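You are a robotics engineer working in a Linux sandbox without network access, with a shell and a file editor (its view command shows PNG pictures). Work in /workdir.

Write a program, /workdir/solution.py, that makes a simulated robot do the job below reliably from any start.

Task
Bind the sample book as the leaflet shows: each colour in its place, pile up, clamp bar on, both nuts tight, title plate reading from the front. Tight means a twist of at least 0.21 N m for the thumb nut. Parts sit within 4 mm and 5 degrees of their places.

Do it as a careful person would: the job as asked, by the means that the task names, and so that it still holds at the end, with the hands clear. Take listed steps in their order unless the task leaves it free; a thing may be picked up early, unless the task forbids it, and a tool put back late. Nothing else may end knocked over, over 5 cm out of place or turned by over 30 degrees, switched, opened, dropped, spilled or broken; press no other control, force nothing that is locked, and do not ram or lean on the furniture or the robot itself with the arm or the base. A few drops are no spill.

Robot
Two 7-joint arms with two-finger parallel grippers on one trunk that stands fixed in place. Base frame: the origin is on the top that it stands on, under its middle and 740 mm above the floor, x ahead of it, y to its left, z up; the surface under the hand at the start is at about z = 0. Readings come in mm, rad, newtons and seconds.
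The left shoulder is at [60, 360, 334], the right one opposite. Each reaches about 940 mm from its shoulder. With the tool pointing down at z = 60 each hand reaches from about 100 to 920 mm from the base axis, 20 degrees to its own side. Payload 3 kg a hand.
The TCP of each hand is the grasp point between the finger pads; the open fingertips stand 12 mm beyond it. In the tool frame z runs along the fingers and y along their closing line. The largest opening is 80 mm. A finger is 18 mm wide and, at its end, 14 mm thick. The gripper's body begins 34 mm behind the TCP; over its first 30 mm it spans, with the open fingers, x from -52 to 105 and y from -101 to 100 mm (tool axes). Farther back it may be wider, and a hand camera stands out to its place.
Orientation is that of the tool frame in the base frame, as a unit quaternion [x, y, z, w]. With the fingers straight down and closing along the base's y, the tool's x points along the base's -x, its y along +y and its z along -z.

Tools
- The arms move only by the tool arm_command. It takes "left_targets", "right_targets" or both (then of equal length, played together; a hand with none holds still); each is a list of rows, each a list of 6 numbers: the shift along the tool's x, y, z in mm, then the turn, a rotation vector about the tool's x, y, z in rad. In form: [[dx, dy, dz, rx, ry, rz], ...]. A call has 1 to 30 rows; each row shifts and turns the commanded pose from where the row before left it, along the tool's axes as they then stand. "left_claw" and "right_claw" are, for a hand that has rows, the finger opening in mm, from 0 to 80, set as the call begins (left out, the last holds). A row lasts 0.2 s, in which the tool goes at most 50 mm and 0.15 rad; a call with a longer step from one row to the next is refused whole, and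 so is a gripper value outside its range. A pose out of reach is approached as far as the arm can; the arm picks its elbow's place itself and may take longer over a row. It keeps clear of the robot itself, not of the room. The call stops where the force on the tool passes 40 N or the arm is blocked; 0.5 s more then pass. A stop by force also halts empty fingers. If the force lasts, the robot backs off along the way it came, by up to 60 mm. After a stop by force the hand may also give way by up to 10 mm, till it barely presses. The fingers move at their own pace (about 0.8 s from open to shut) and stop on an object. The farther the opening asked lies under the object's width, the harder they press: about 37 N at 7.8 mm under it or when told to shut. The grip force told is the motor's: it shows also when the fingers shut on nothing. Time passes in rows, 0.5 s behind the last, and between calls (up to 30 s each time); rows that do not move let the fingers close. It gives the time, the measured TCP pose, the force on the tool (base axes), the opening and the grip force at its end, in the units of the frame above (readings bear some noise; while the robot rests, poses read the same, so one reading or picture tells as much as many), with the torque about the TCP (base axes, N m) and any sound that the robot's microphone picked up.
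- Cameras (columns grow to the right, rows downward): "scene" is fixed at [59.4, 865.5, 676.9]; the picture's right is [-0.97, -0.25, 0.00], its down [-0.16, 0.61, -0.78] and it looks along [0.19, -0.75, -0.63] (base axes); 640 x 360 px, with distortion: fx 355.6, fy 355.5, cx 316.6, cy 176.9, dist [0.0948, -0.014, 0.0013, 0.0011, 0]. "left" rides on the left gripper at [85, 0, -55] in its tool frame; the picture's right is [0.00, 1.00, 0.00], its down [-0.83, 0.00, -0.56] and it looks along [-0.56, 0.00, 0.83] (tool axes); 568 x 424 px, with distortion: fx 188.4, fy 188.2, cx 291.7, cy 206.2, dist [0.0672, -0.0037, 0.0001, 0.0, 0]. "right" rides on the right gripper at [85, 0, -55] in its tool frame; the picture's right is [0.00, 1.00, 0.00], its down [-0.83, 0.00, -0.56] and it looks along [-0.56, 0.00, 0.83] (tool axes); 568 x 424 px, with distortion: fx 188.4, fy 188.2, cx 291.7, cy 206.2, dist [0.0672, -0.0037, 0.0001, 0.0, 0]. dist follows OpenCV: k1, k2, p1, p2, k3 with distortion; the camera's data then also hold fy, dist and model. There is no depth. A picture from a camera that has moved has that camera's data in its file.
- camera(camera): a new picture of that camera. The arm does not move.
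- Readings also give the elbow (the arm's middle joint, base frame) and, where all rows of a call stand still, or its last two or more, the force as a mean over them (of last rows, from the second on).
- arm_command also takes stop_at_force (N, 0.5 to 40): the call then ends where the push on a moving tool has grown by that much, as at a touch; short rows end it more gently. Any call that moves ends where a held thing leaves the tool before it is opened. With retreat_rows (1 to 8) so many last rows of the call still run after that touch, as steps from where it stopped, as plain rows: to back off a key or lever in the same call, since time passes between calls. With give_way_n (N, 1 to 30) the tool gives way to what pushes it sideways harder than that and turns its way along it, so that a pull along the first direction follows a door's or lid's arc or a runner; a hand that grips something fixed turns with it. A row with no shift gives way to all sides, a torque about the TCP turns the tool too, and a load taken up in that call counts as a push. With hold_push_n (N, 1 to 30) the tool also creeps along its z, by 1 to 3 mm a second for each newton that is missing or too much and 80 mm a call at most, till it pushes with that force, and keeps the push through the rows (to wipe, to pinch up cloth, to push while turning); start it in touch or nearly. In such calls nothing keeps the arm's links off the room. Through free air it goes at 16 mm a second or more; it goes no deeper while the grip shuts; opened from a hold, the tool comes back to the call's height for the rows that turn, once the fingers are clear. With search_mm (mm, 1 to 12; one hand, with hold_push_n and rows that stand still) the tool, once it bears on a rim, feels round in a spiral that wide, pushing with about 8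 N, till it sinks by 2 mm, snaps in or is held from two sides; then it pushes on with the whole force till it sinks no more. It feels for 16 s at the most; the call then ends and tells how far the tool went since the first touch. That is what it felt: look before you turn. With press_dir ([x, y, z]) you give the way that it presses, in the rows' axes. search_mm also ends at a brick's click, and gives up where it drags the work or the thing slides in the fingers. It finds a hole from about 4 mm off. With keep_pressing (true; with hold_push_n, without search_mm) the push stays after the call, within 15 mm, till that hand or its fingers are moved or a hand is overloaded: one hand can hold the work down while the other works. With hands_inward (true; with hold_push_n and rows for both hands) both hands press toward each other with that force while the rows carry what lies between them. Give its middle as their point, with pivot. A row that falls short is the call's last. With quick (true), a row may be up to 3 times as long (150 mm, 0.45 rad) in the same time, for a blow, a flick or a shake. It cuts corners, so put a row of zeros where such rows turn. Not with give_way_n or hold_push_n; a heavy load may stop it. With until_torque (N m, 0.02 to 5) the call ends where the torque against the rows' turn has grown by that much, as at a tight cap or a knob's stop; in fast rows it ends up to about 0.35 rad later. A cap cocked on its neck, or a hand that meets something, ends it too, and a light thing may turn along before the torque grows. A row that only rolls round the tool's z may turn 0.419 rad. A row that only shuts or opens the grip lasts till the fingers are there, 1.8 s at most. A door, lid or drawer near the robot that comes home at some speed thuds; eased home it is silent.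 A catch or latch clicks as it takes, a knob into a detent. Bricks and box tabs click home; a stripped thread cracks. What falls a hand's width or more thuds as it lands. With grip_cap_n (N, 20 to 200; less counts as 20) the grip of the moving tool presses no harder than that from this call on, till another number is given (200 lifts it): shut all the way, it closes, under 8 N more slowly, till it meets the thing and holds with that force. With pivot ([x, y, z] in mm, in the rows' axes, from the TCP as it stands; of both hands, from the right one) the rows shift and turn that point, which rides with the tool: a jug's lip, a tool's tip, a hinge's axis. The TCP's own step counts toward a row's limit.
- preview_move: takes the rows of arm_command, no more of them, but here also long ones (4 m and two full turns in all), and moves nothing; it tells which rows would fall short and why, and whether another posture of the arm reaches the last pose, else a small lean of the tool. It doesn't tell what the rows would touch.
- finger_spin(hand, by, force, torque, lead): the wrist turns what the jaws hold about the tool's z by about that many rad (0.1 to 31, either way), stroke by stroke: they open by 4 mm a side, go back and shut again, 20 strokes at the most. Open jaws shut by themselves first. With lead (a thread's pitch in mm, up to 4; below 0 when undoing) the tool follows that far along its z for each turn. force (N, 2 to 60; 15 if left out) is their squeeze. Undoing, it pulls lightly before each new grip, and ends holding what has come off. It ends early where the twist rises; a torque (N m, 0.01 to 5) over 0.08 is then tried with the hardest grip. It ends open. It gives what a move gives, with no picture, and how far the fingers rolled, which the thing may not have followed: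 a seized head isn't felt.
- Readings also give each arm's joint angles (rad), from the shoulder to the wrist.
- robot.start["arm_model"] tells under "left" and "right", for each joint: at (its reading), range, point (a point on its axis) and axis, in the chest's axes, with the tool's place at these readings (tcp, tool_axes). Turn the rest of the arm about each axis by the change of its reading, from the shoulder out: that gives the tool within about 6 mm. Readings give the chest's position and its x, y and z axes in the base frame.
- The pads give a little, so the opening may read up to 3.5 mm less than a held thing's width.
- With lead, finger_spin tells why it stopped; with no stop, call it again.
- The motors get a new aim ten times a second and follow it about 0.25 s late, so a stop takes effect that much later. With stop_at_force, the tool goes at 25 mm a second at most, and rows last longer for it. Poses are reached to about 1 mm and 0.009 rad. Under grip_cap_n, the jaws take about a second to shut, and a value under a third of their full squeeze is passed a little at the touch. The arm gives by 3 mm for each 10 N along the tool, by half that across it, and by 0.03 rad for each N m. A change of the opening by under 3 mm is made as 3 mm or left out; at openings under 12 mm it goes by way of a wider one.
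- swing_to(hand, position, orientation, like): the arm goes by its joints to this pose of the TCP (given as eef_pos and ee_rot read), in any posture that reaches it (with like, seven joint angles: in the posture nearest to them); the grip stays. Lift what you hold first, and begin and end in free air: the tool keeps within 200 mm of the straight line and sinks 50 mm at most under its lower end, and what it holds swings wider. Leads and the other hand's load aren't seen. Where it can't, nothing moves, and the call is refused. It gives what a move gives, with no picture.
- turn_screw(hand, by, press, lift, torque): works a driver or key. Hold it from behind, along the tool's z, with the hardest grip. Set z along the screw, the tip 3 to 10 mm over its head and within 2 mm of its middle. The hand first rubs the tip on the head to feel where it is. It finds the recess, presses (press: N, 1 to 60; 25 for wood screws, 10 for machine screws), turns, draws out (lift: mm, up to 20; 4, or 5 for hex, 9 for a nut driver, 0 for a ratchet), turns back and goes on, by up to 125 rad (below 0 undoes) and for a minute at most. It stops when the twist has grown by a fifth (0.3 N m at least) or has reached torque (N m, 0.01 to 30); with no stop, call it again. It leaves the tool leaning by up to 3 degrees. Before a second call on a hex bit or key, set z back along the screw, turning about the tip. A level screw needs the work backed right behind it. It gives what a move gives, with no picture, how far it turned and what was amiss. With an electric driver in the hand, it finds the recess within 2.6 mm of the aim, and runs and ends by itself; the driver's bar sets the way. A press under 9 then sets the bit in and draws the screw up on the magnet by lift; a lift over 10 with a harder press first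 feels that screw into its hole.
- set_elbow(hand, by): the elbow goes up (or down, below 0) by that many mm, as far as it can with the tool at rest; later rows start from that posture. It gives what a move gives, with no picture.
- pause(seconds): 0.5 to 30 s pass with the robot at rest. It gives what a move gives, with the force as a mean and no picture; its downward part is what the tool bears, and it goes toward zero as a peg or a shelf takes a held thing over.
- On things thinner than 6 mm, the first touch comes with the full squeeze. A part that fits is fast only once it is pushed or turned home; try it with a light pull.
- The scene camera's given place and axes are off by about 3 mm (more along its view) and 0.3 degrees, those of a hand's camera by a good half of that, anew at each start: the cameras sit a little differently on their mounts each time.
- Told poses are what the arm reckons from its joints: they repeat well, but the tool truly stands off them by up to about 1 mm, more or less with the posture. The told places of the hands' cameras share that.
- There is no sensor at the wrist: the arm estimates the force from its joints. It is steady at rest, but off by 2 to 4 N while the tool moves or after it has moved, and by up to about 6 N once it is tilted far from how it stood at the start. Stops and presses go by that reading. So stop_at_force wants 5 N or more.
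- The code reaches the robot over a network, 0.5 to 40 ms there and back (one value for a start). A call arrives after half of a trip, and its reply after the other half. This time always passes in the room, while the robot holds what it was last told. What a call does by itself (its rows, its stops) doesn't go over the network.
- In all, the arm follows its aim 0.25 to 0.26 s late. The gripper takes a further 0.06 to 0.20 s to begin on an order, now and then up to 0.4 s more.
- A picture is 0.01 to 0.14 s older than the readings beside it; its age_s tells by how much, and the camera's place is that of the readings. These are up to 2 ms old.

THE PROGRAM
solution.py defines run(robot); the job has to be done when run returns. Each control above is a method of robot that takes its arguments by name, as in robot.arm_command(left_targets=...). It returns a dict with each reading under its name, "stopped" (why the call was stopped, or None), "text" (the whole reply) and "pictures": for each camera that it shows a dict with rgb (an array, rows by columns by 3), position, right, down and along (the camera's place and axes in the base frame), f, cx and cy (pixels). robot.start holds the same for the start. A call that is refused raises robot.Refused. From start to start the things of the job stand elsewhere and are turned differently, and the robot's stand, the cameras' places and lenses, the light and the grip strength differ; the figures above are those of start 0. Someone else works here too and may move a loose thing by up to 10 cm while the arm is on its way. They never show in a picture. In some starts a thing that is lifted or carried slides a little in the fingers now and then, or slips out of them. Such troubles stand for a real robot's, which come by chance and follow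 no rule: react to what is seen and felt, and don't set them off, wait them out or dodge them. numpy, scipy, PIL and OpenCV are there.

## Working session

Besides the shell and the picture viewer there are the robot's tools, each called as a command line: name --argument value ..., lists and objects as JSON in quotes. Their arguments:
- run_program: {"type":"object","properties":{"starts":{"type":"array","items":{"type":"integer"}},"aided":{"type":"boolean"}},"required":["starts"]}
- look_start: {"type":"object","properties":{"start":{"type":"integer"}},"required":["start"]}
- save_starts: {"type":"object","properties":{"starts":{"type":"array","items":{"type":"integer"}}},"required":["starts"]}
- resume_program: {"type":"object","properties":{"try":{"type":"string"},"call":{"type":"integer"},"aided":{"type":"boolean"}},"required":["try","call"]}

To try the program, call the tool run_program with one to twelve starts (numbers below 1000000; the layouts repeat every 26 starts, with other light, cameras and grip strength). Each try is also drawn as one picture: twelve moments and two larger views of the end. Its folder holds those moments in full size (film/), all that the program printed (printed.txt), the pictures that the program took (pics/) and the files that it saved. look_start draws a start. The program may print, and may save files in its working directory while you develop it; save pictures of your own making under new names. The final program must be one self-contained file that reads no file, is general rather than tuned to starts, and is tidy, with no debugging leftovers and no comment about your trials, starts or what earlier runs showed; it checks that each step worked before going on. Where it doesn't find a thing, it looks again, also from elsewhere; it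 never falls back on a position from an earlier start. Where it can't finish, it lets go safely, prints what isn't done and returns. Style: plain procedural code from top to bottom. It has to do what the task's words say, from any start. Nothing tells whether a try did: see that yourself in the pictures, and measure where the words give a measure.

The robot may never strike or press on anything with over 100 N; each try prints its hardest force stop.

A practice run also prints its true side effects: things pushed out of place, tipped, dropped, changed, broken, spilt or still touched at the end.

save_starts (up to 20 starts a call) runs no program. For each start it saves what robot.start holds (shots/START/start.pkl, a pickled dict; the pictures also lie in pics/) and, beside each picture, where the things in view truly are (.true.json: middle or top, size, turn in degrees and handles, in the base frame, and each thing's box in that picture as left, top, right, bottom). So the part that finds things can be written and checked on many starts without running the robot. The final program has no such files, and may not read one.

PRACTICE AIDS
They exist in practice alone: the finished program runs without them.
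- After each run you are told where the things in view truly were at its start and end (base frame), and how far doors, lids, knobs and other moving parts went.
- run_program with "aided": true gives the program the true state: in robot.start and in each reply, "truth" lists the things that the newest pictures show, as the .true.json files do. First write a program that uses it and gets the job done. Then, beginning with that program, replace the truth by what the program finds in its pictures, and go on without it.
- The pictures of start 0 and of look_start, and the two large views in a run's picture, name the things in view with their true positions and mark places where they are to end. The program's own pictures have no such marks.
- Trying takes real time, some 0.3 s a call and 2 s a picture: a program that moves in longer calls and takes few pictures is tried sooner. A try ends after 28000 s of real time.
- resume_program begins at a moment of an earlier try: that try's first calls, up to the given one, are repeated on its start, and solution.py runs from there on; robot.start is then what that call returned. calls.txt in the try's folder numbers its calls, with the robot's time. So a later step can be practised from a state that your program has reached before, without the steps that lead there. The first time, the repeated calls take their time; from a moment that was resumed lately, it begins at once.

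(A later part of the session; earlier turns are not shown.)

```bash
cd /workdir; sed -n 520,790p dev/p2.py
```

```text
    if part["kind"] == "nut":
        turns = range(0, 360, 15 if abs(pose[2, 2]) > 0.99 else 180)
        ways = [(abs(lean) / 8, nut_grip(pose, turn, lean)) for turn in turns for lean in LEANS]
        ways = [(cost + abs(tilt_left(grip)) / 2, grip) for cost, grip in ways]
    else:
        end = part["size"][0] / 2 - 11
        ways = [(abs(lean) / 8 + 3 * abs(along / end), grip_pose(part, along, turn, lean)) for turn, lean, along
                in itertools.product((0, 180), LEANS[:-2], [*np.linspace(-end, end, 9), -end - 7, end + 7])]
    options = [(cost + strain(hand, pose @ grip), hand, grip) for hand in SIDE for cost, grip in ways
               if in_reach(hand, pose @ grip) and in_reach(hand, pose @ grip @ frame(z=-BACK_OFF))]
    return sorted(options, key=lambda option: option[0])


def grips(job, name, pose):
    """Ways to take a part that lies at pose, the best first: (hand, grip, finger gap, None)."""
    width, balls, options = PARTS[name]["size"][1], obstacles(job, name), grips_in_reach(name, pose)
    for spare, room in ((20, 5), (12, 3), (7, 1.2)):
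        for cost, hand, grip in options:
            way_in = (pose @ grip @ frame(z=-back) for back in (0, 25, BACK_OFF))
            if (cost < 2 or spare < 20) and all(clearance(job, hand, tool, width + spare, balls) > room for tool in way_in):
                yield hand, grip, width + spare, None


def elbow_room(job, name, pose, balls):
    """How easy it is to take a part at pose: the room that its six freest grips leave, below nought if they are blocked."""
    rooms = [min(clearance(job, hand, pose @ grip, PARTS[name]["size"][1] + 12, balls), 8) - cost / 2
             for cost, hand, grip in grips_in_reach(name, pose)]
    return np.mean(sorted(rooms + [-99] * 6)[-6:])


def shoved(part, pose, contact, way, distance):
    """The poses, 5 mm apart, through which a part slides when a fingertip pushes its contact point along the way."""
    drag = (0.4 * np.hypot(*part["size"][:2])) ** 2
    arm, way, poses = np.array([-contact[1], contact[0]]), pose[:2, :2] @ way[:2], []
    for _ in range(distance // 5):
        slide = np.linalg.solve(np.eye(2) + np.outer(arm, arm) / drag, 5 * way @ pose[:2, :2])
        pose = pose @ frame(*slide, 0, np.degrees(arm @ slide / drag))
        poses.append(pose)
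    return poses


def fingertip_poses(job, pose, contact, inward):
    """How the shut fingers, or one of the open ones, can stand beside a point of a part's side:
    (hand, tool in the part's frame, finger gap), the best first."""
    options, balls = [], obstacles(job)
    for hand, turn, lean, finger in itertools.product(SIDE, range(0, 360, 30), (0, 15, 30, 40, -12, -22), (0, 1, -1)):
        ahead, aside = np.abs(inward @ frame(yaw=turn)[:3, :2])
        stand_off = ahead * (9 + abs(lean) / 5) + aside * (7.5 if finger else 14.5) + 6
        tip = contact - inward * stand_off + [0, 0, 3 + abs(lean) / 7]
        touch, gap = tool_pose(tip, turn, lean) @ frame(0, 47 * finger, -12), 80 * abs(finger)
        if all(in_reach(hand, tool) and clearance(job, hand, tool, gap, balls) > 3
               for tool in (pose @ touch @ frame(z=-back) for back in (0, 25, BACK_OFF))):
            options.append((abs(lean) / 15 + (turn % 90 > 0) + gap / 30 + strain(hand, pose @ touch), hand, touch, gap))
    return [option[1:] for option in sorted(options, key=lambda option: option[0])]


def push_points(part):
    """Where a part can be pushed: the point of its side, the way into it, and the slants that a push may have."""
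    half, axes = np.array(part["size"]) / 2, np.eye(3)
    if part["kind"] == "nut":
        return [(-half[0] * inward, inward, (0,)) for inward in ring(1, 18)]
    return [(axes[1 - axis] * share * (half[1 - axis] - 12) - axes[axis] * sign * half[axis], axes[axis] * sign, (0, 28, -28))
            for axis, sign, share in itertools.product((0, 1), (1, -1), (0, 1, -1)) if share == 0 or half[1 - axis] > 20]


def shoves(job, name, pose):
    """Ways to push a part out of a tight spot, the most helpful first: (hand, tool in the part's frame, finger gap, stroke)."""
    part, balls, options = PARTS[name], obstacles(job, name), []
    slim, box = np.column_stack([balls[:, :3], balls[:, 3].clip(0, 85)]), [(*part_box(part)[:4], 3, 40)]
    room = min(distance_to_boxes(pose, box, slim) - 1, 3)
    for contact, inward, slants in push_points(part):
        stances = fingertip_poses(job, pose, contact, inward)
        for slant, distance in itertools.product(slants, (25, 50, 80)):
            stroke = moved(frame(yaw=slant), inward) * (distance + 6)
            path = shoved(part, pose, contact, stroke / (distance + 6), distance)
            if (any(distance_to_boxes(each, box, slim) < room for each in path) or path[-1][0, 3] < min(pose[0, 3], 120)
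                    or (np.abs(path[-1][:2, 3] - job["table"]) > (340, 540)).any()):
                continue
            able = list(itertools.islice(((hand, touch, gap, stroke) for hand, touch, gap in stances if all(
                in_reach(hand, tool) and clearance(job, hand, tool, gap, balls) > 3 for tool in
                (pose @ frame(*stroke * far) @ touch @ frame(z=-back) for far in (1, 0.5) for back in (0, BACK_OFF)))), 3))
            if able:
                ease = elbow_room(job, name, path[-1], balls) + elbow_room(job, name, path[len(path) * 2 // 3], balls)
                options.append((distance / 80 + abs(slant) / 14 + able[0][2] / 40 - ease, able))
    for _, able in sorted(options, key=lambda option: option[0]):
        yield from able


def rests(part, grip):
    """How a held part may be set on the table: a nut as near upright as the grip allows, a part on edge tipped to fall."""
    if part["kind"] == "nut":
        rest = resting_nut(0, 0, 0, yaw_of(grip), tilt_left(grip)) @ frame(yaw=-yaw_of(grip))
        tips = moved(rest @ grip, lattice((-9, 9), (0,), (12,)))[:, 2].min()
        return [frame(z=max(3 - tips, 0)) @ rest]
    return [nudge([0, 0, 3, roll, 0, 0]) for roll in (27, -27) if part["kind"] == "edge"] + [frame()]


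def free_spots(job, name, hand, grip):
    """Poses on the bare table, the nearest first, where this hand can lay the part down and then take it well."""
    part, balls = PARTS[name], obstacles(job, name)
    here = tool_now(job, hand) @ inverse(grip)
    spots = [moved(frame(*SHOULDER[hand][:2], 0, bearing), [radius, 0, 0])
             for radius in range(330, 600, 35) for bearing in range(-75, 76, 6)]
    spots.sort(key=lambda point: np.linalg.norm(point[:2] - here[:2, 3]))
    level = grip_pose(part, 0, yaw_of(grip), 0)
    for rest, (x, y, _) in itertools.product(rests(part, grip), spots):
        for turn in (0, 45, -45, 90, -90) if abs(y - job["table"][1]) < 500 else ():
            pose = frame(x, y, 0, yaw_of(tool_now(job, hand)) - yaw_of(grip) + turn)
            if distance_to_boxes(pose, [(*part_box(part)[:5], 90)], balls) > 28 and all(
                    in_reach(hand, tool, -10) and clearance(job, hand, tool, 80, balls) > 6
                    for each in (rest @ grip, level) for tool in (pose @ each, pose @ each @ frame(z=-BACK_OFF))):
                if part["kind"] == "nut" or name not in STEPS or any(
                        seat_for(job, name, *plan[:2]) is not None for plan in itertools.islice(grips(job, name, pose), 10)):
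                    yield pose @ rest


# ---------------------------------------------------------------- taking and laying down

def holds(job, hand, name):
    """Whether the fingers stand as far apart as this part is wide; a nut may be held any way round."""
    width = PARTS[name]["size"][1]
    return (8 if PARTS[name]["kind"] == "nut" else width - 4) < gap_now(job, hand) < width + 3


def reach_for(job, name, hemmed_in):
    """Bring a hand to where a grip of the part begins. Grips that can go straight to the seat come first,
    then any grip, then a shove; none is tried more than twice. Returns that plan, or None."""
    pose = job["loose"][name]
    direct = (plan for plan in grips(job, name, pose) if seat_for(job, name, *plan[:2]) is not None)
    choices = [direct, grips(job, name, pose), shoves(job, name, pose)]
    for plans in choices[::-1] if hemmed_in else choices:
        fresh = (plan for plan in plans if sum(close_by(pose @ plan[1], tool) for tool in job["tried"]) < 2)
        for hand, grip, gap, stroke in itertools.islice(fresh, 25):
            park(job, other(hand))
            onward = [pose @ grip] + ([] if stroke is None else [pose @ frame(*stroke) @ grip])
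            if travel(job, hand, pose @ grip @ frame(z=-BACK_OFF), then=onward):
                job["tried"].append(pose @ grip)
                return hand, grip, gap, stroke
    return None


def turned_like(name, pose, planned):
    """The pose of a part that looks the same when turned, nearest to the planned one."""
    if PARTS[name]["kind"] == "nut" and pose[:3, 2] @ planned[:3, 2] > 0.96:
        return frame(*moved(pose, NUT_MIDDLE) - moved(planned, NUT_MIDDLE)) @ planned
    if PARTS[name]["kind"] == "bar" or name not in STEPS:
        return pose @ frame(yaw=180 * round(wrap(yaw_of(planned) - yaw_of(pose)) / 180))
    return pose


def in_place(job, name, pose):
    """Whether a part at this pose is in its place. For a nut it is enough to be on its post."""
    if name not in STEPS:
        return False
    off = inverse(place_of(job, name)) @ turned_like(name, pose, place_of(job, name))
    if PARTS[name]["kind"] == "nut":
        return np.linalg.norm(off[:3, 3]) < 10
    limit = 3 if PARTS[name]["kind"] == "plate" else 4.5
    return np.linalg.norm(off[:3, 3]) < limit and tilt_of(off) < 3.5 and abs(yaw_of(off)) < 4


def upside_down(job, hand, tool, gap):
    """Pinch a nut near its top before the tool goes down to grip it: is the thin collar there?"""
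    move(job, hand, [tool @ frame(z=-8.5)], 4, stop_at_force=7)
    set_fingers(job, hand, 0)
    collar = 8 < gap_now(job, hand) < 18
    set_fingers(job, hand, gap)
    return collar


def take(job, name):
    """Pick a loose part up. Returns the hand and its grip, or None if that failed."""
    misses_in_a_row = 0
    while job["reading"]["clock"] < job["deadline"] and not in_place(job, name, job["loose"][name]):
        planned = job["loose"][name]
        plan = reach_for(job, name, misses_in_a_row >= 2)
        if plan is None:
            job["tried"] = []
            for hand in SIDE:
                park(job, hand)
            look_for(job, name)
            return None
        hand, grip, gap, stroke = plan
        if not see(job, hand, name, planned[:2, 3]):
            if not look_for(job, name):
                return None
            park(job, other(hand))
            elsewhere = np.linalg.norm((job["loose"][name] - planned)[:3, 3]) > 5
            if elsewhere or not travel(job, hand, planned @ grip @ frame(z=-BACK_OFF)):
                continue
        job["loose"][name] = pose = turned_like(name, job["loose"][name], planned)
        change, tool = inverse(planned) @ pose, pose @ grip
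        if (np.linalg.norm(change[:3, 3]) > 8 or abs(yaw_of(change)) > 6 or tilt_of(change) > 8 or in_place(job, name, pose)
                or clearance(job, hand, tool, gap, obstacles(job, name)) < 0.5):
            continue
        set_fingers(job, hand, gap)
        arrived = (move(job, hand, [tool @ frame(z=-BACK_OFF), tool @ frame(z=-28)], 20, stop_at_force=12)
                   and settle(job, hand, tool @ frame(z=-22)))
        if (arrived and stroke is None and PARTS[name]["kind"] == "nut" and seat_for(job, name, hand, grip) is not None
                and upside_down(job, hand, tool, gap)):
            job["loose"][name] = resting_nut(*pose[:3, 3], 0, 180)
            let_go(job, hand, gap)
            continue
        arrived = arrived and move(job, hand, [tool], 4, stop_at_force=7)
        if arrived and stroke is None:
            set_fingers(job, hand, 0)
            if holds(job, hand, name):
                return lift(job, hand, name, pose)
        elif arrived:
            move(job, hand, [pose @ frame(*stroke) @ grip], 5, stop_at_force=12)
            shift(job, hand, -5 * pose[:3, :3] @ stroke / np.linalg.norm(stroke), 5)
        let_go(job, hand, gap)
        misses_in_a_row = misses_in_a_row + 1 if stroke is None else 0
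        if not see(job, hand, name, pose[:2, 3]) and not look_for(job, name):
            return None
    return None


def lift(job, hand, name, pose):
    """Lift a gripped part from its pose, straight up if it lies on other things.
    Returns the hand and its grip, or None if the part fell."""
    tool = tool_now(job, hand)
    on_top = moved(pose, [0, 0, PARTS[name]["size"][2] / 2])[2] > 14
    move(job, hand, [frame(z=4) @ tool, frame(z=85) @ tool if on_top else tool @ frame(z=-BACK_OFF)], 15)
    if holds(job, hand, name):
        return hand, inverse(pose) @ tool
    look_below(job, hand, name)
    return None


def look_below(job, hand, name):
    """Open a hand that has lost its part, and look for that below it."""
    job["loose"][name] = frame(*tool_now(job, hand)[:2, 3])
    let_go(job, hand, 80)
    look_for(job, name)


def let_go(job, hand, gap):
    """Open the fingers to the gap, draw back along them, and open wide, ready to grip with full strength."""
    set_fingers(job, hand, gap)
    move(job, hand, [tool_now(job, hand) @ frame(z=-BACK_OFF)], 15)
    set_fingers(job, hand, 80, grip_cap_n=200)


def lay_down(job, hand, name, grip):
    """Lay a held part on the bare table, or back where it came from, and see how it lies.
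    One that is held on edge is set down tipped, and eased on over."""
    for pose in [*itertools.islice(free_spots(job, name, hand, grip), 12), job["loose"][name]]:
        if travel(job, hand, pose @ grip @ frame(z=-BACK_OFF), (PARTS[name], inverse(grip)), [pose @ grip], name):
            move(job, hand, [frame(z=20) @ pose @ grip], 15)
            move(job, hand, [frame(z=-2) @ pose @ grip], 3, stop_at_force=6)
        if pose is job["loose"][name] or tool_now(job, hand)[2, 3] < (pose @ grip)[2, 3] + 10 or not holds(job, hand, name):
            break
    job["loose"][name] = pose = tool_now(job, hand) @ inverse(grip)
    if PARTS[name]["kind"] == "edge":
        set_fingers(job, hand, PARTS[name]["size"][1] + 5)
        shift(job, hand, (*45 * pose[:2, 2], 8), 3, stop_at_force=8)
    let_go(job, hand, PARTS[name]["size"][1] + 14)
    if not see(job, hand, name, pose[:2, 3]):
        look_for(job, name)


def hand_over(job, hand, name, grip):
    """Pass a part that is held face down to the other hand, which takes it from the opposite side.
    Returns the hand that holds it then, the name of its lie in that hand, and the grip."""
    part, taker, face_up = PARTS[name], other(hand), lies_of(name)[0]
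    height, turn = part["size"][2], 180 * round(yaw_of(grip) / 180)
    pose = tool_pose((380, 0, 300), -90 * SIDE[hand], -90) @ inverse(tool_pose((0, 0, height / 2), turn))
    new_grip = grip_pose(PARTS[face_up], grip[0, 3] - np.copysign(28, grip[0, 3]), turn, 0)
    tools = {hand: pose @ grip, taker: pose @ nudge([0, 0, height, 180, 0, 0]) @ new_grip}
    ways = {each: [tool_pose((380, 290 * side, 260), -90 * side), tool_pose((380, 160 * side, 260), -90 * side, -45),
```

```bash
cd /workdir; cat dev/dbg.py dev/build.py; cat dev/x9.py; cat dev/x10.py; cat dev/x12.py; ls runs | tail -30
```

```text
# ================================================================ dev hooks
import pickle as _pk, time as _tm, traceback as _tb
_LOG = open('log.txt', 'w'); _D = {'all': [], 'n': 0, 'depth': 0, 'job': None, 'truth': {}}
def _f(x):
    if isinstance(x, np.ndarray) and x.shape == (4, 4):
        t = tilt_of(x); return '[%.1f %.1f %.1f y%.1f t%.1f]' % (*x[:3, 3], yaw_of(x), t if t < 90 else np.degrees(np.arctan2(x[2, 0], -x[2, 2])))
    if isinstance(x, np.ndarray): return str(np.round(x, 1)) if x.size < 8 else '<a>'
    if isinstance(x, dict): return ''
    if isinstance(x, (list, tuple, set)): return '(' + ','.join(_f(y) for y in x) + ')' if len(x) < 5 else '<%d>' % len(x)
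    if isinstance(x, (float, np.floating)): return '%.2f' % x
    return str(x)
def _log(*a): print(' ' * _D['depth'] + ' '.join(_f(x) for x in a), file=_LOG, flush=True)
def _wrap(name, pre=False):
    f = globals()[name]
    def g(*a, **k):
        if pre: _log('>' + name, *a[1:], '#%d' % _D['n']); _D['depth'] += 1
        try: r = f(*a, **k)
        finally:
            if pre: _D['depth'] -= 1
        _log(name, *(a[1:] if not pre else ()), '->', r)
        return r
    globals()[name] = g
for _n in ['fit_part', 'take', 'put_in', 'lay_down', 'look_for', 'get_bearings', 'set_on_post', 'set_in_pocket', 'thread_on', 'tighten', 'come_round', 'draw_tight', 'turn_up', 'hand_over', 'topple']:
    if _n in globals(): _wrap(_n, True)
for _n in ['reach_for', 'line_up', 'sink', 'sits', 'upside_down']:
    if _n in globals(): _wrap(_n)
_travel = travel
def travel(job, hand, goal, *a, **k):
    r = _travel(job, hand, goal, *a, **k)
    if not r: _log('travel FAILED', hand, goal)
    return r
def _tr(name):
    t = _D['truth'].get(lies_of(name)[0] if name in PARTS else name)
    if 'nut' in name: return [(t['centre'], t['yaw'], t['tilt']) for t in _D['all'] if 'nut' in t['name']]
    return ('truth', t['centre'], t['yaw'], t['tilt']) if t else ()
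_fit = fit_closely
def fit_closely(view, part, guess, spread):
    r = _fit(view, part, guess, spread)
    if r[1] > 0.5 or spread[0] == 3:
        n = [n for n in PARTS if PARTS[n] is part][0]
        _log('fit', n, r, 'off', inverse(guess) @ r[0], *_tr(n))
    return r
_fb = fit_board
def twist_now(job, hand):
    t = job['reading'][hand + '_ft_torque'][2]; _log('twist_now', hand, '->', '%.2f/%.1f' % (t, gap_now(job, hand))); return t
def fit_board(job, view, guess, judge=min):
    r = _fb(job, view, guess, judge); _log('board', r, job['board'], *_tr('sample board')); return r
_dt = draw_tight
def draw_tight(job, hand, free):
    r = _dt(job, hand, free); _log('GRIP', job['reading'][hand + '_grip_force']); return r
_see = see
def see(job, hand, name, centre):
    r = _see(job, hand, name, centre); l = lie_now(job, name); _log('see', name, r, l if l != name else '', job['loose'].get(l) if r or l != name else '', *_tr(name)); return r
_rng = np.random.default_rng(); _dropped = set()
_lu = line_up
def line_up(job, hand, name, grip):
    if _DROP and name not in _dropped and list(PARTS).index(name) > _D.get('hard', -1) and holds(job, hand, name):
        _dropped.add(name); seat = seat_for(job, name, hand, grip)
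        if seat is not None and _rng.random() < _DROP:
            goal = viewing_pose(job, seat @ grip, seat)
            if _travel(job, hand, goal, (PARTS[name], inverse(grip)), without=name):
                a = _rng.uniform(0, 6.283); u = np.array([np.cos(a), np.sin(a), 0])
                p = moved(job['board'], [_rng.uniform(-130, 95), _rng.uniform(-115, 115), 0]) - (goal @ inverse(grip))[:3, 3]; p[2] = 0
                if move(job, hand, [frame(*p - 25 * u) @ goal], 30):
                    move(job, hand, [frame(*p + 10 * u) @ goal], 18, **{hand + '_claw': 80.0})
                    set_fingers(job, hand, 80); _log('INJECTED DROP', name, tool_now(job, hand) @ inverse(grip)); return None
    return _lu(job, hand, name, grip)
class _Robot:
    def __init__(s, r): s.r = r; s.start = r.start; s.Refused = r.Refused
    def __getattr__(s, n):
        f = getattr(s.r, n)
        def g(**k):
            _D['n'] += 1
            r = f(**k)
            if n == 'camera':
                job = _D['job']; h = k['camera']
                _D['truth'] = {t['name']: t for t in r.get('truth') or []}
                _D['all'] = r.get('truth') or []
                p = dict(r['pictures'][h]); p['rgb'] = cv2.imencode('.jpg', p['rgb'], [1, 96])[1] if _JPG else p['rgb']
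                _pk.dump({'pic': p, 'r': {k: v for k, v in job['reading'].items() if k not in ('pictures', 'text')}, 'truth': [t for t in r.get('truth') or [] if any(w in t['name'] for w in ('swatch', 'nut', 'bar', 'plate', 'board', 'leaflet'))], 'hand': h,
                          'job': {k: v for k, v in job.items() if k not in ('robot', 'reading')}}, open('v%04d.pkl' % _D['n'], 'wb'))
                _log('pic', _D['n'], h, tool_now(job, h))
            elif n == 'arm_command' and 'stop_at_force' in k and r['stopped'] and k['stop_at_force'] in (7, 12) and r['left_eef_pos' if 'left_targets' in k else 'right_eef_pos'][2] < 24:
                _log('touch', r['left_eef_pos' if 'left_targets' in k else 'right_eef_pos'])
            elif n == 'preview_move':
                if 'every row is in reach' not in r['text']: _log('preview:', r['text'][:170].replace('\n', ' '))
            elif r['stopped'] and 'force on the tool changed' not in r['stopped'] or n != 'arm_command':
                _log('!!', '#%d' % _D['n'], 't%.0f' % r['clock'], r['left_eef_pos' if 'left_targets' in k else 'right_eef_pos'], (r['stopped'] or '').split(';')[0][11:200], r['text'].split('\n')[-1][:300] if n != 'arm_command' else '')
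            if n != 'camera' and n != 'preview_move':
                for l in r['text'].split('\n'):
                    if 'sound' in l or 'heard' in l or 'microphone' in l: _log('!!', l[:150])
            return r
        return g
_JPG = False
_gb = get_bearings
def get_bearings(job):
    _D['job'] = job
    if _RESUME:
        st = _pk.load(open(_RESUME, 'rb')); job.update(st['job']); _D['n'] = st['n']
        job['reading'] = job['robot'].arm_command(left_targets=[[0.] * 6]); return True
    r = _gb(job); _log({k: 0 for k in job}, 'loose', len(job['loose']), 'missing', [n for n in STEPS if n not in job['loose']], job['board'], job['leaflet'])
    if r and _DROP: _D['hard'] = max([i for i, n in enumerate(STEPS) if n in job['loose'] and next(grips(job, n, job['loose'][n]), None) is None], default=-1)
    return r
_fp = fit_part
def fit_part(job, name):
    if name in job['placed']: return 'left'
    _pk.dump({'job': {k: v for k, v in job.items() if k not in ('robot', 'reading')}, 'n': _D['n']}, open('state_%s.pkl' % name.replace(' ', '_'), 'wb'))
    if name == _STOP: raise SystemExit
    return _fp(job, name)
_run = run
def run(robot):
    try: _run(_Robot(robot))
    except SystemExit: pass
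    except Exception: _log(_tb.format_exc()); print(_tb.format_exc()[-400:])
    _log('cpu', _tm.process_time())
import sys
a=dict(x.split('=',1) for x in sys.argv[1:] if '=' in x)
s=open('/workdir/dev/p1.py').read()+open('/workdir/dev/p2.py').read()
if 'final' not in sys.argv:
    if 'extra' in a: s+=open('/workdir/dev/'+a['extra']).read()
    d=open('/workdir/dev/dbg.py').read()
    if 'resume' in a:
        import base64
        d=d.replace("_pk.load(open(_RESUME, 'rb'))","_pk.loads(__import__('base64').b64decode(%r))"%base64.b64encode(open(a['resume'],'rb').read()))
    s+='\n_RESUME=%r\n_STOP=%r\n_DROP=%r\n'%(a.get('resume'),a.get('stop'),float(a.get('drop',0)))+d
compile(s,'s','exec')
open('/workdir/solution.py','w').write(s)


def run(robot):
    job = dict(robot=robot, reading=robot.start)
    get_bearings(job)
    name = "title plate"
    job['loose'].pop(lie_now(job, name), None)
    job['loose'][name] = frame(489, -424)
    look_for(job, name)
    job.update(deadline=job['reading']['clock'] + 400, tried=[])
    while job['reading']['clock'] < job['deadline'] and located(job, name) and name not in job['loose']:
        turn_up(job, lie_now(job, name))
    print(name, '->', lie_now(job, name))


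def run(robot):
    robot = robot.r
    job = dict(robot=robot, reading=robot.start, mount={hand: np.eye(4) for hand in SIDE}, tint={},
               board=None, leaflet=None, table=None, loose={}, placed={}, faults=[], tried=[], turned=0, deadline=1e9)
    job['reading'] = robot.arm_command(left_targets=[[0.] * 6])
    def nuts(cam): return sorted([t for t in robot.camera(camera=cam)['truth'] if 'nut' in t['name']], key=lambda t: t['centre'][1])
    a, b = [np.array(t['centre'], float) for t in nuts('scene')]
    yaw = np.degrees(np.arctan2(*(b - a)[1::-1])) - 90
    job['board'] = frame(*((a + b) / 2)[:2], 0, yaw) @ frame(-POST_X)
    job['table'] = job['board'][:2, 3].copy(); job['leaflet'] = frame(job['table'][0] + 185, job['table'][1])
    job['placed'] = {n: place_of(job, n) for n in STEPS}
    for name in ('first nut', 'second nut'):
        seat = job['placed'].pop(name)
        hand = come_round(job, name)
        def yaw_now():
            t = min(nuts(hand), key=lambda t: np.hypot(*(np.array(t['centre'][:2]) - seat[:2, 3]))); return t['yaw']
        idle = []
        for _ in range(8):
            command(job, hand, [[0, 0, 0, 0, 0, 0.04]]); idle.append(job['reading'][hand + '_ft_torque'][2])
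        free = np.mean(idle[2:])
        y0 = yaw_now()
        set_fingers(job, hand, 0)
        command(job, hand, [[0, 0, 2, 0, 0, 0]] * 2)
        rows = []
        for k in range(8):
            tw = []
            for _ in range(4):
                command(job, hand, [[0, 0, 0, 0, 0, 0.04]]); tw.append(job['reading'][hand + '_ft_torque'][2] - free)
            rows.append('%.2f/%.1f/%+.0f' % (np.mean(tw), gap_now(job, hand), -wrap(yaw_now() - y0)))
        print(name, hand, 'grip', job['reading'][hand + '_grip_force'], 'idle %.2f' % free, 'twist/gap/nut turned:', *rows)
        command(job, hand, [[0, 0, -4, 0, 0, 0]])
        let_go(job, hand, 44)
        job['placed'][name] = seat


def run(robot):
    global NUT_SQUEEZE
    job = dict(robot=robot, reading=robot.start, mount={hand: np.eye(4) for hand in SIDE}, tint={},
               board=None, leaflet=None, table=None, loose={}, placed={}, faults=[], tried=[], turned=0, deadline=1e9)
    _D['job'] = job
    job['reading'] = robot.arm_command(left_targets=[[0.] * 6])
    def truth(cam): return robot.r.camera(camera=cam)['truth']
    def nuts(tr): return sorted([t for t in tr if 'nut' in t['name']], key=lambda t: t['centre'][1])
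    a, b = [np.array(t['centre'], float) for t in nuts(truth('scene'))]
    yaw = np.degrees(np.arctan2(*(b - a)[1::-1])) - 90
    job['board'] = frame(*((a + b) / 2)[:2], 0, yaw) @ frame(-POST_X)
    job['table'] = job['board'][:2, 3].copy(); job['leaflet'] = frame(job['table'][0] + 185, job['table'][1])
    job['placed'] = {n: place_of(job, n) for n in STEPS}
    for name, caps in (('second nut', (20, 24, 28, 20)), ('first nut', (20, 28))):
        seat = job['placed'].pop(name)
        hand = come_round(job, name)
        def yaw_now():
            return min(nuts(truth(hand)), key=lambda t: np.hypot(*(np.array(t['centre'][:2]) - seat[:2, 3])))['yaw']
        y0 = yaw_now()
        command(job, hand, [[0, 0, 0, 0, 0, 0.2]] * 12)
        for cap in caps:
            NUT_SQUEEZE = cap
            set_fingers(job, hand, 40, grip_cap_n=200)
            command(job, hand, [[0, 0, 0, 0, 0, np.radians(150 - stroke_so_far(job, hand)) / 12]] * 12)
            set_fingers(job, hand, 0); full = job['reading'][hand + '_grip_force']
            command(job, hand, [[0, 0, 2, 0, 0, 0]] * 2 + [[0, 0, 0, 0, 0, -0.08]] * 6 + [[0, 0, 0, 0, 0, -0.2]] * 10 + [[0, 0, -4, 0, 0, 0]])
            loose = -wrap(yaw_now() - y0)
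            job['turned'] = FREE_RUN + 1
            ok = tighten(job, hand, name, seat); grip = job['reading'][hand + '_grip_force']
            set_fingers(job, hand, 40)
            print(name, 'full', full, 'cap', cap, 'grip', grip, 'loosened to', loose, ok, 'now at %+.0f' % -wrap(yaw_now() - y0))
        let_go(job, hand, 44)
        job['placed'][name] = seat
039_start138
040_start131
041_start131
041_start133
041_start135
041_start138
042_start131
043_start140
043_start141
043_start142
043_start143
043_start144
043_start145
043_start146
043_start147
043_start148
043_start149
043_start150
043_start151
044_start150
045_start150
046_start150
047_start103
047_start104
047_start111
047_start113
047_start129
047_start131
047_start96
047_start97
```

```bash
cd /workdir; awk '/>tighten/{p=1} p{print} /^ *tighten/{p=0}' runs/047_start104/log.txt | sed 's/ *twist_now [a-z]* -> / /' | tr '\n' ' ' | sed 's/>tighten/\n>tighten/g; s/>draw_tight/\n  >draw_tight/g' | cut -c1-900; echo; awk '/>tighten/{p=1} p{print} /^ *tighten/{p=0}' runs/047_start97/log.txt | sed 's/ *twist_now [a-z]* -> / /' | tr '\n' ' ' | sed 's/>tighten/\n>tighten/g; s/>draw_tight/\n  >draw_tight/g' | cut -c1-900
```

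```text
 
>tighten right first nut [425.6 -72.5 71.7 y-0.0 t0.2] #409  0.06/25.5  -0.01/25.5   !! #425 t665 (425.60,-72.70,84.80) row 5 (right hand): the torque grew by the amount asked   -0.16/27.2  -0.15/27.5  -0.03/27.2  -0.24/27.2  0.11/27.2   !! #459 t726 (425.80,-72.50,85.50) row 5 (right hand): the torque grew by the amount asked   -0.15/25.5  -0.15/25.5  0.06/25.5  0.06/25.5   !! #492 t784 (425.40,-72.40,85.30) row 5 (right hand): the torque grew by the amount asked   -0.05/27.2  -0.05/27.2   !! #510 t815 (425.70,-72.20,85.20) row 5 (right hand): the torque grew by the amount asked    
  >draw_tight right -0.05 #511  -0.06/26.9  -0.12/26.9  -0.14/26.9  0.10/26.9  0.01/26.9  -0.05/26.9  -0.02/26.9   draw_tight -> False   GRIP 24.60  -0.12/27.2  -0.06/27.2   !! #539 t853 (425.80,-72.40,86.40) row 5 (right hand): the torque grew by the amount asked    
  >draw_tight right -0.05 #540  0.18/26.2  0.19/26.2  0.23/26.2  0.23/26.2  0.11/26.5  0.15/26.5  0.09/26.5  -0.02/26.9  0.08/26.9  0.21/27.2  0.18/27.2  0.18/27.2  0.16/27.2  0.18/27.2  0.12/27.2  0.20/27.2  0.02/26.9  0.08/26.9  -0.03/26.5  0.05/26.2  -0.04/25.8  -0.13/25.5  0.33/25.5  0.30/25.5  0.30/25.5  0.32/25.5   draw_tight -> False   GRIP 22.90   !! #573 t885 (426.60,-72.50,82.60) row 8 (right hand): the torque grew by the amount asked    
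  >draw_tight right -0.05 #574  0.14/26.9  0.25/26.9  0.31/27.2  0.17/27.2  0.23/27.2  0.24/27.2  0.18/27.2  0.03/27.2  -0.04/27.2  -0.05/26.9   draw_tight -> False   GRIP 25.70   !! #590 t905 (424.80,-70.70,83.50) row 7 (right hand): the torque grew by the amount asked    
  >draw_tight right -0.05 #591  0.30/25.8  0.16/25.8  0.24/25.8  0.32/25.8  -0.14/25.8  -0.19/20.1    !! #598 t912 (426.10,-71.20,81.70) row 1 (right hand): the held thing left the tool   -0.15/0.0  0.01/0.0  -0.07/0.0  -0.04/0.0  -0.09/0.0  0.10/0.0  -0.15/0.0  -0.01/0.0  -0.09/0.0  0.01/0.0  -0.08/0.0  -0.12/0.0  0.00/0.0  -0.10/0.0  0.03/0.0  0.06/0.0  0.03/0.0  -0.16/0.0  -0.22/0.0  -0.03/0.0   draw_tight -> False   GRIP 33.00  tighten -> False  
>tighten left first nut [423.5 -104.5 65.2 y-7.4 t0.0] #638   !! #643 t969 (423.30,-103.80,83.30) row 6 (left hand): the torque grew by the amount asked    
  >draw_tight left 0.05 #644  0.33/26.5  0.53/26.9  0.47/26.9  0.31/27.2  0.38/27.2  0.34/27.2  0.27/27.2  0.25/27.2  0.25/27.2  0.27/27.2  0.32/26.9  0.22/26.9  0.21/26.5  0.09/26.5  0.00/26.2  -0.01/25.5  0.25/25.5  0.35/25.5  0.56/25.5  0.34/25.8  0.43/26.2  0.39/26.5  0.34/26.5  0.52/26.9  0.48/26.9  0.58/27.2   draw_tight -> True   GRIP 28.10  tighten -> True  
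>tighten right second nut [439.0 6.0 71.9 y-8.8 t0.3] #724  -0.03/25.5  -0.02/25.5  0.00/25.5  -0.05/25.5  -0.06/25.5  -0.05/25.5  0.01/25.5  -0.19/25.5  -0.09/25.5  0.10/25.5  -0.02/25.5  -0.05/25.5  -0.05/25.5  -0.01/25.5  -0.03/25.5  -0.08/25.5   !! #822 t1242 (439.10,5.90,85.30) row 5 (right hand): the torque grew by the amount asked    
  >draw_tight right -0.04 #823  -0.06/25.5  -0.01/25.5  0.18/25.5  0.13/25.5  0.19/25.5  0.27/25.5  0.14/25.5  0.13/25.5  0.22/25.5  0.36/25.5  0.32/25.5  0.43/25.5  0.36/25.8  0.23/26.2  0.36/26.2  0.26/26.5  0.15/26.9  0.30/26.9  0.12/27.2   draw_tight -> True   GRIP 26.90  tighten -> True 

 
>tighten right first nut [428.1 -172.0 73.1 y-0.0 t0.6] #608  -0.15/25.5  -0.11/25.5  0.00/25.5  -0.01/25.5  -0.03/25.5  0.01/25.5  -0.03/25.5  -0.01/25.5   !! #663 t984 (427.50,-171.70,85.80) row 15 (right hand): the torque grew by the amount asked   -0.11/25.5  -0.02/25.5  -0.01/25.5  -0.07/25.5  -0.03/25.5   !! #700 t1048 (427.90,-171.50,84.70) row 12 (right hand): the torque grew by the amount asked    
  >draw_tight right -0.03 #701  0.03/25.5  0.05/25.5  0.03/25.5  0.08/25.5  0.02/25.5  0.04/25.5  0.06/25.5   draw_tight -> False   GRIP 20.40   !! #715 t1068 (427.70,-172.00,83.10) row 15 (right hand): the torque grew by the amount asked    
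  >draw_tight right -0.03 #716  0.28/25.5  0.22/25.5  0.28/25.5  0.19/25.5  0.19/25.5  0.12/25.5  0.11/25.5  0.23/25.5  0.19/25.5  0.12/25.5  0.27/25.5  0.24/25.5  0.24/25.5  0.36/25.5  0.22/25.5  0.36/25.8  0.26/26.1  0.32/26.4  0.24/26.7  0.20/26.7  0.20/27.0   draw_tight -> True   GRIP 21.10  tighten -> True  
>tighten right second nut [428.4 -59.9 72.5 y-0.3 t0.1] #782  0.06/25.5  0.01/25.5  -0.04/25.5  0.04/25.5  -0.01/25.5  -0.11/25.5  -0.01/25.5  -0.07/25.5  0.00/25.5  -0.04/25.5  -0.01/25.5  -0.14/25.5  -0.20/25.5  -0.06/25.5  0.00/25.5  -0.05/25.5   !! #888 t1321 (428.50,-59.60,85.50) row 6 (right hand): the torque grew by the amount asked    
  >draw_tight right -0.03 #889  0.22/25.5  0.24/25.5  0.26/25.5  0.27/25.5  0.30/25.5  0.30/25.8  0.22/26.1  0.32/26.4  0.24/26.7  0.23/27.0   draw_tight -> True   GRIP 20.80  tighten -> True 
```

```bash
cd /workdir; for s in 96 103 111 129 131 113; do echo "== $s"; awk '/>tighten/{p=1} p{print} /^ *tighten/{p=0}' runs/047_start$s/log.txt | sed 's/ *twist_now [a-z]* -> / /' | tr '\n' ' ' | sed 's/>tighten/\n>tighten/g; s/>draw_tight/\n  >draw_tight/g' | grep draw_tight | sed 's/!! #[0-9]* t[0-9]* ([^)]*)/!!/g' | cut -c1-520; done
```

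```text
== 96
  >draw_tight left 0.02 #601  0.29/25.6  0.24/25.6  0.27/25.6  0.42/25.6  0.34/25.6  0.40/25.6  0.33/25.6  0.36/25.6  0.35/25.7  0.45/25.9  0.35/26.3  0.36/26.5  0.17/26.6  0.37/26.8  0.29/27.0  0.24/27.2   draw_tight -> True   GRIP 28.90  tighten -> True  
  >draw_tight right -0.08 #823  -0.08/25.6  0.04/25.6  0.01/25.6  -0.08/25.6  0.01/25.6  -0.01/25.6  -0.03/25.6   draw_tight -> False   GRIP 23.70   !! row 7 (right hand): the torque grew by the amount asked    
  >draw_tight right -0.08 #837  0.25/25.6  0.21/25.6  0.42/25.6  0.34/25.6  0.36/25.6  0.56/25.6  0.41/25.6  0.21/25.7  0.34/25.9   draw_tight -> True   GRIP 27.10  tighten -> True 
== 103
  >draw_tight right -0.03 #600  0.24/25.5  0.08/25.5  0.17/25.5  0.20/25.5  0.24/25.5  0.08/25.5  0.21/25.5  0.23/25.5  0.18/25.5  0.28/26.0  0.22/26.2  0.27/26.4  0.25/26.8  0.17/26.8  0.13/27.1   draw_tight -> True   GRIP 20.90  tighten -> True  
  >draw_tight left 0.08 #747  0.04/25.5  0.02/25.5  0.03/25.5  0.07/25.5  0.00/25.5  0.10/25.5  0.00/25.5   draw_tight -> False   GRIP 20.90   !! row 14 (left hand): the torque grew by the amount asked    
  >draw_tight left 0.08 #762  0.18/25.5  0.13/25.5  0.18/25.5  0.28/25.5  0.36/25.5  0.46/25.5  0.57/25.5  0.48/25.5  0.39/25.5  0.30/26.0  0.33/26.4  0.26/26.4  0.33/26.8  0.31/27.1   draw_tight -> True   GRIP 21.20  tighten -> True 
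== 111
  >draw_tight left -0.10 #619  0.15/25.5  0.19/25.5  0.18/25.5  0.14/25.5  0.04/25.5  0.13/25.5  -0.01/25.5  0.17/25.8  0.18/26.0  0.08/26.3  0.05/26.6  0.12/26.6  0.08/26.9  0.05/27.2   draw_tight -> True   GRIP 24.90  tighten -> True  
  >draw_tight right 0.05 #797  0.33/25.5  0.25/25.5  0.33/25.8  0.32/26.0  0.24/26.3  0.27/26.6  0.26/26.9  0.20/26.9  0.12/27.2   draw_tight -> True   GRIP 25.10  tighten -> True 
== 129
  >draw_tight right 0.15 #632  0.45/25.6  0.62/25.6  0.46/25.6  0.47/25.6  0.52/25.6  0.51/25.6  0.56/26.0  0.31/26.4  0.41/26.4  0.28/26.8  0.42/27.0  0.26/27.2   draw_tight -> True   GRIP 22.90  tighten -> True  
  >draw_tight left -0.08 #871  0.18/25.6  0.17/25.6  0.30/25.6  0.23/25.6  0.31/26.0  0.19/26.4  0.15/26.4  0.16/26.8  0.23/26.8  0.17/27.2   draw_tight -> True   GRIP 23.00  tighten -> True 
== 131
  >draw_tight left 0.10 #602  0.36/25.5  0.33/25.5  0.36/25.5  0.52/25.5  0.44/25.5  0.43/25.6  0.46/26.0  0.42/26.0  0.54/26.5  0.45/26.6  0.31/26.7  0.35/27.0   draw_tight -> True   GRIP 26.40  tighten -> True  
  >draw_tight right -0.03 #742  -0.12/25.5  -0.16/25.5  -0.16/25.5  -0.20/25.5  -0.15/25.5  0.14/25.5  -0.04/25.5   draw_tight -> False   GRIP 23.20   !! row 5 (right hand): the torque grew by the amount asked    
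  >draw_tight right -0.03 #759  -0.02/25.5  -0.04/25.5  0.02/25.5  -0.06/25.5  0.07/25.5  0.03/25.5  -0.12/25.5   draw_tight -> False   GRIP 22.60   !! row 13 (right hand): the torque grew by the amount asked    
  >draw_tight right -0.03 #776  0.09/27.2  0.09/27.2  0.02/27.2  -0.04/27.2  -0.05/27.2  0.02/27.2  -0.17/27.2   draw_tight -> False   GRIP 24.10   !! row 5 (right hand): the torque grew by the amount asked    
  >draw_tight right -0.03 #790  -0.03/27.3  -0.03/27.3  -0.03/27.3  -0.02/27.3  -0.02/27.3  0.04/27.3  -0.07/27.3   draw_tight -> False   GRIP 24.40  0.01/25.5   !! row 5 (right hand): the torque grew by the amount asked    
  >draw_tight right -0.03 #810  0.08/25.5  0.06/25.5  0.12/25.5  0.06/25.5  0.11/25.5  0.26/25.5  0.25/25.5  0.29/25.5  0.27/25.5  -0.01/25.5  0.23/25.5  0.19/25.5  0.19/25.8  0.26/26.0  0.25/26.2  0.28/26.5  0.18/26.7  0.24/26.9  0.14/27.0   draw_tight -> True   GRIP 26.80  tighten -> True 
== 113
  >draw_tight right -0.22 #576  -0.09/25.5  -0.08/25.5  -0.05/25.5  0.09/25.5  0.16/25.5  0.08/25.5  0.13/25.5  0.15/25.5  0.30/25.5  0.29/25.5  0.08/25.8  0.17/26.1  0.27/26.4  0.16/26.7  0.23/26.7   draw_tight -> True   GRIP 27.80  tighten -> True  
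  >draw_tight right -0.26 #722  -0.18/25.5  -0.30/25.5  -0.30/25.5  -0.30/25.5  -0.33/25.5  -0.36/25.5  -0.42/25.5   draw_tight -> False   GRIP 27.60  -0.34/26.7  -0.28/26.7   !! row 8 (right hand): the torque grew by the amount asked    
  >draw_tight right -0.28 #748  -0.03/25.5  -0.02/25.5  0.00/25.5  0.06/25.5  0.12/25.5  0.20/25.5  0.05/25.5  0.13/25.5  0.19/25.5  0.17/25.5  0.24/25.5  0.34/25.5   draw_tight -> True   GRIP 28.00  tighten -> True 
```

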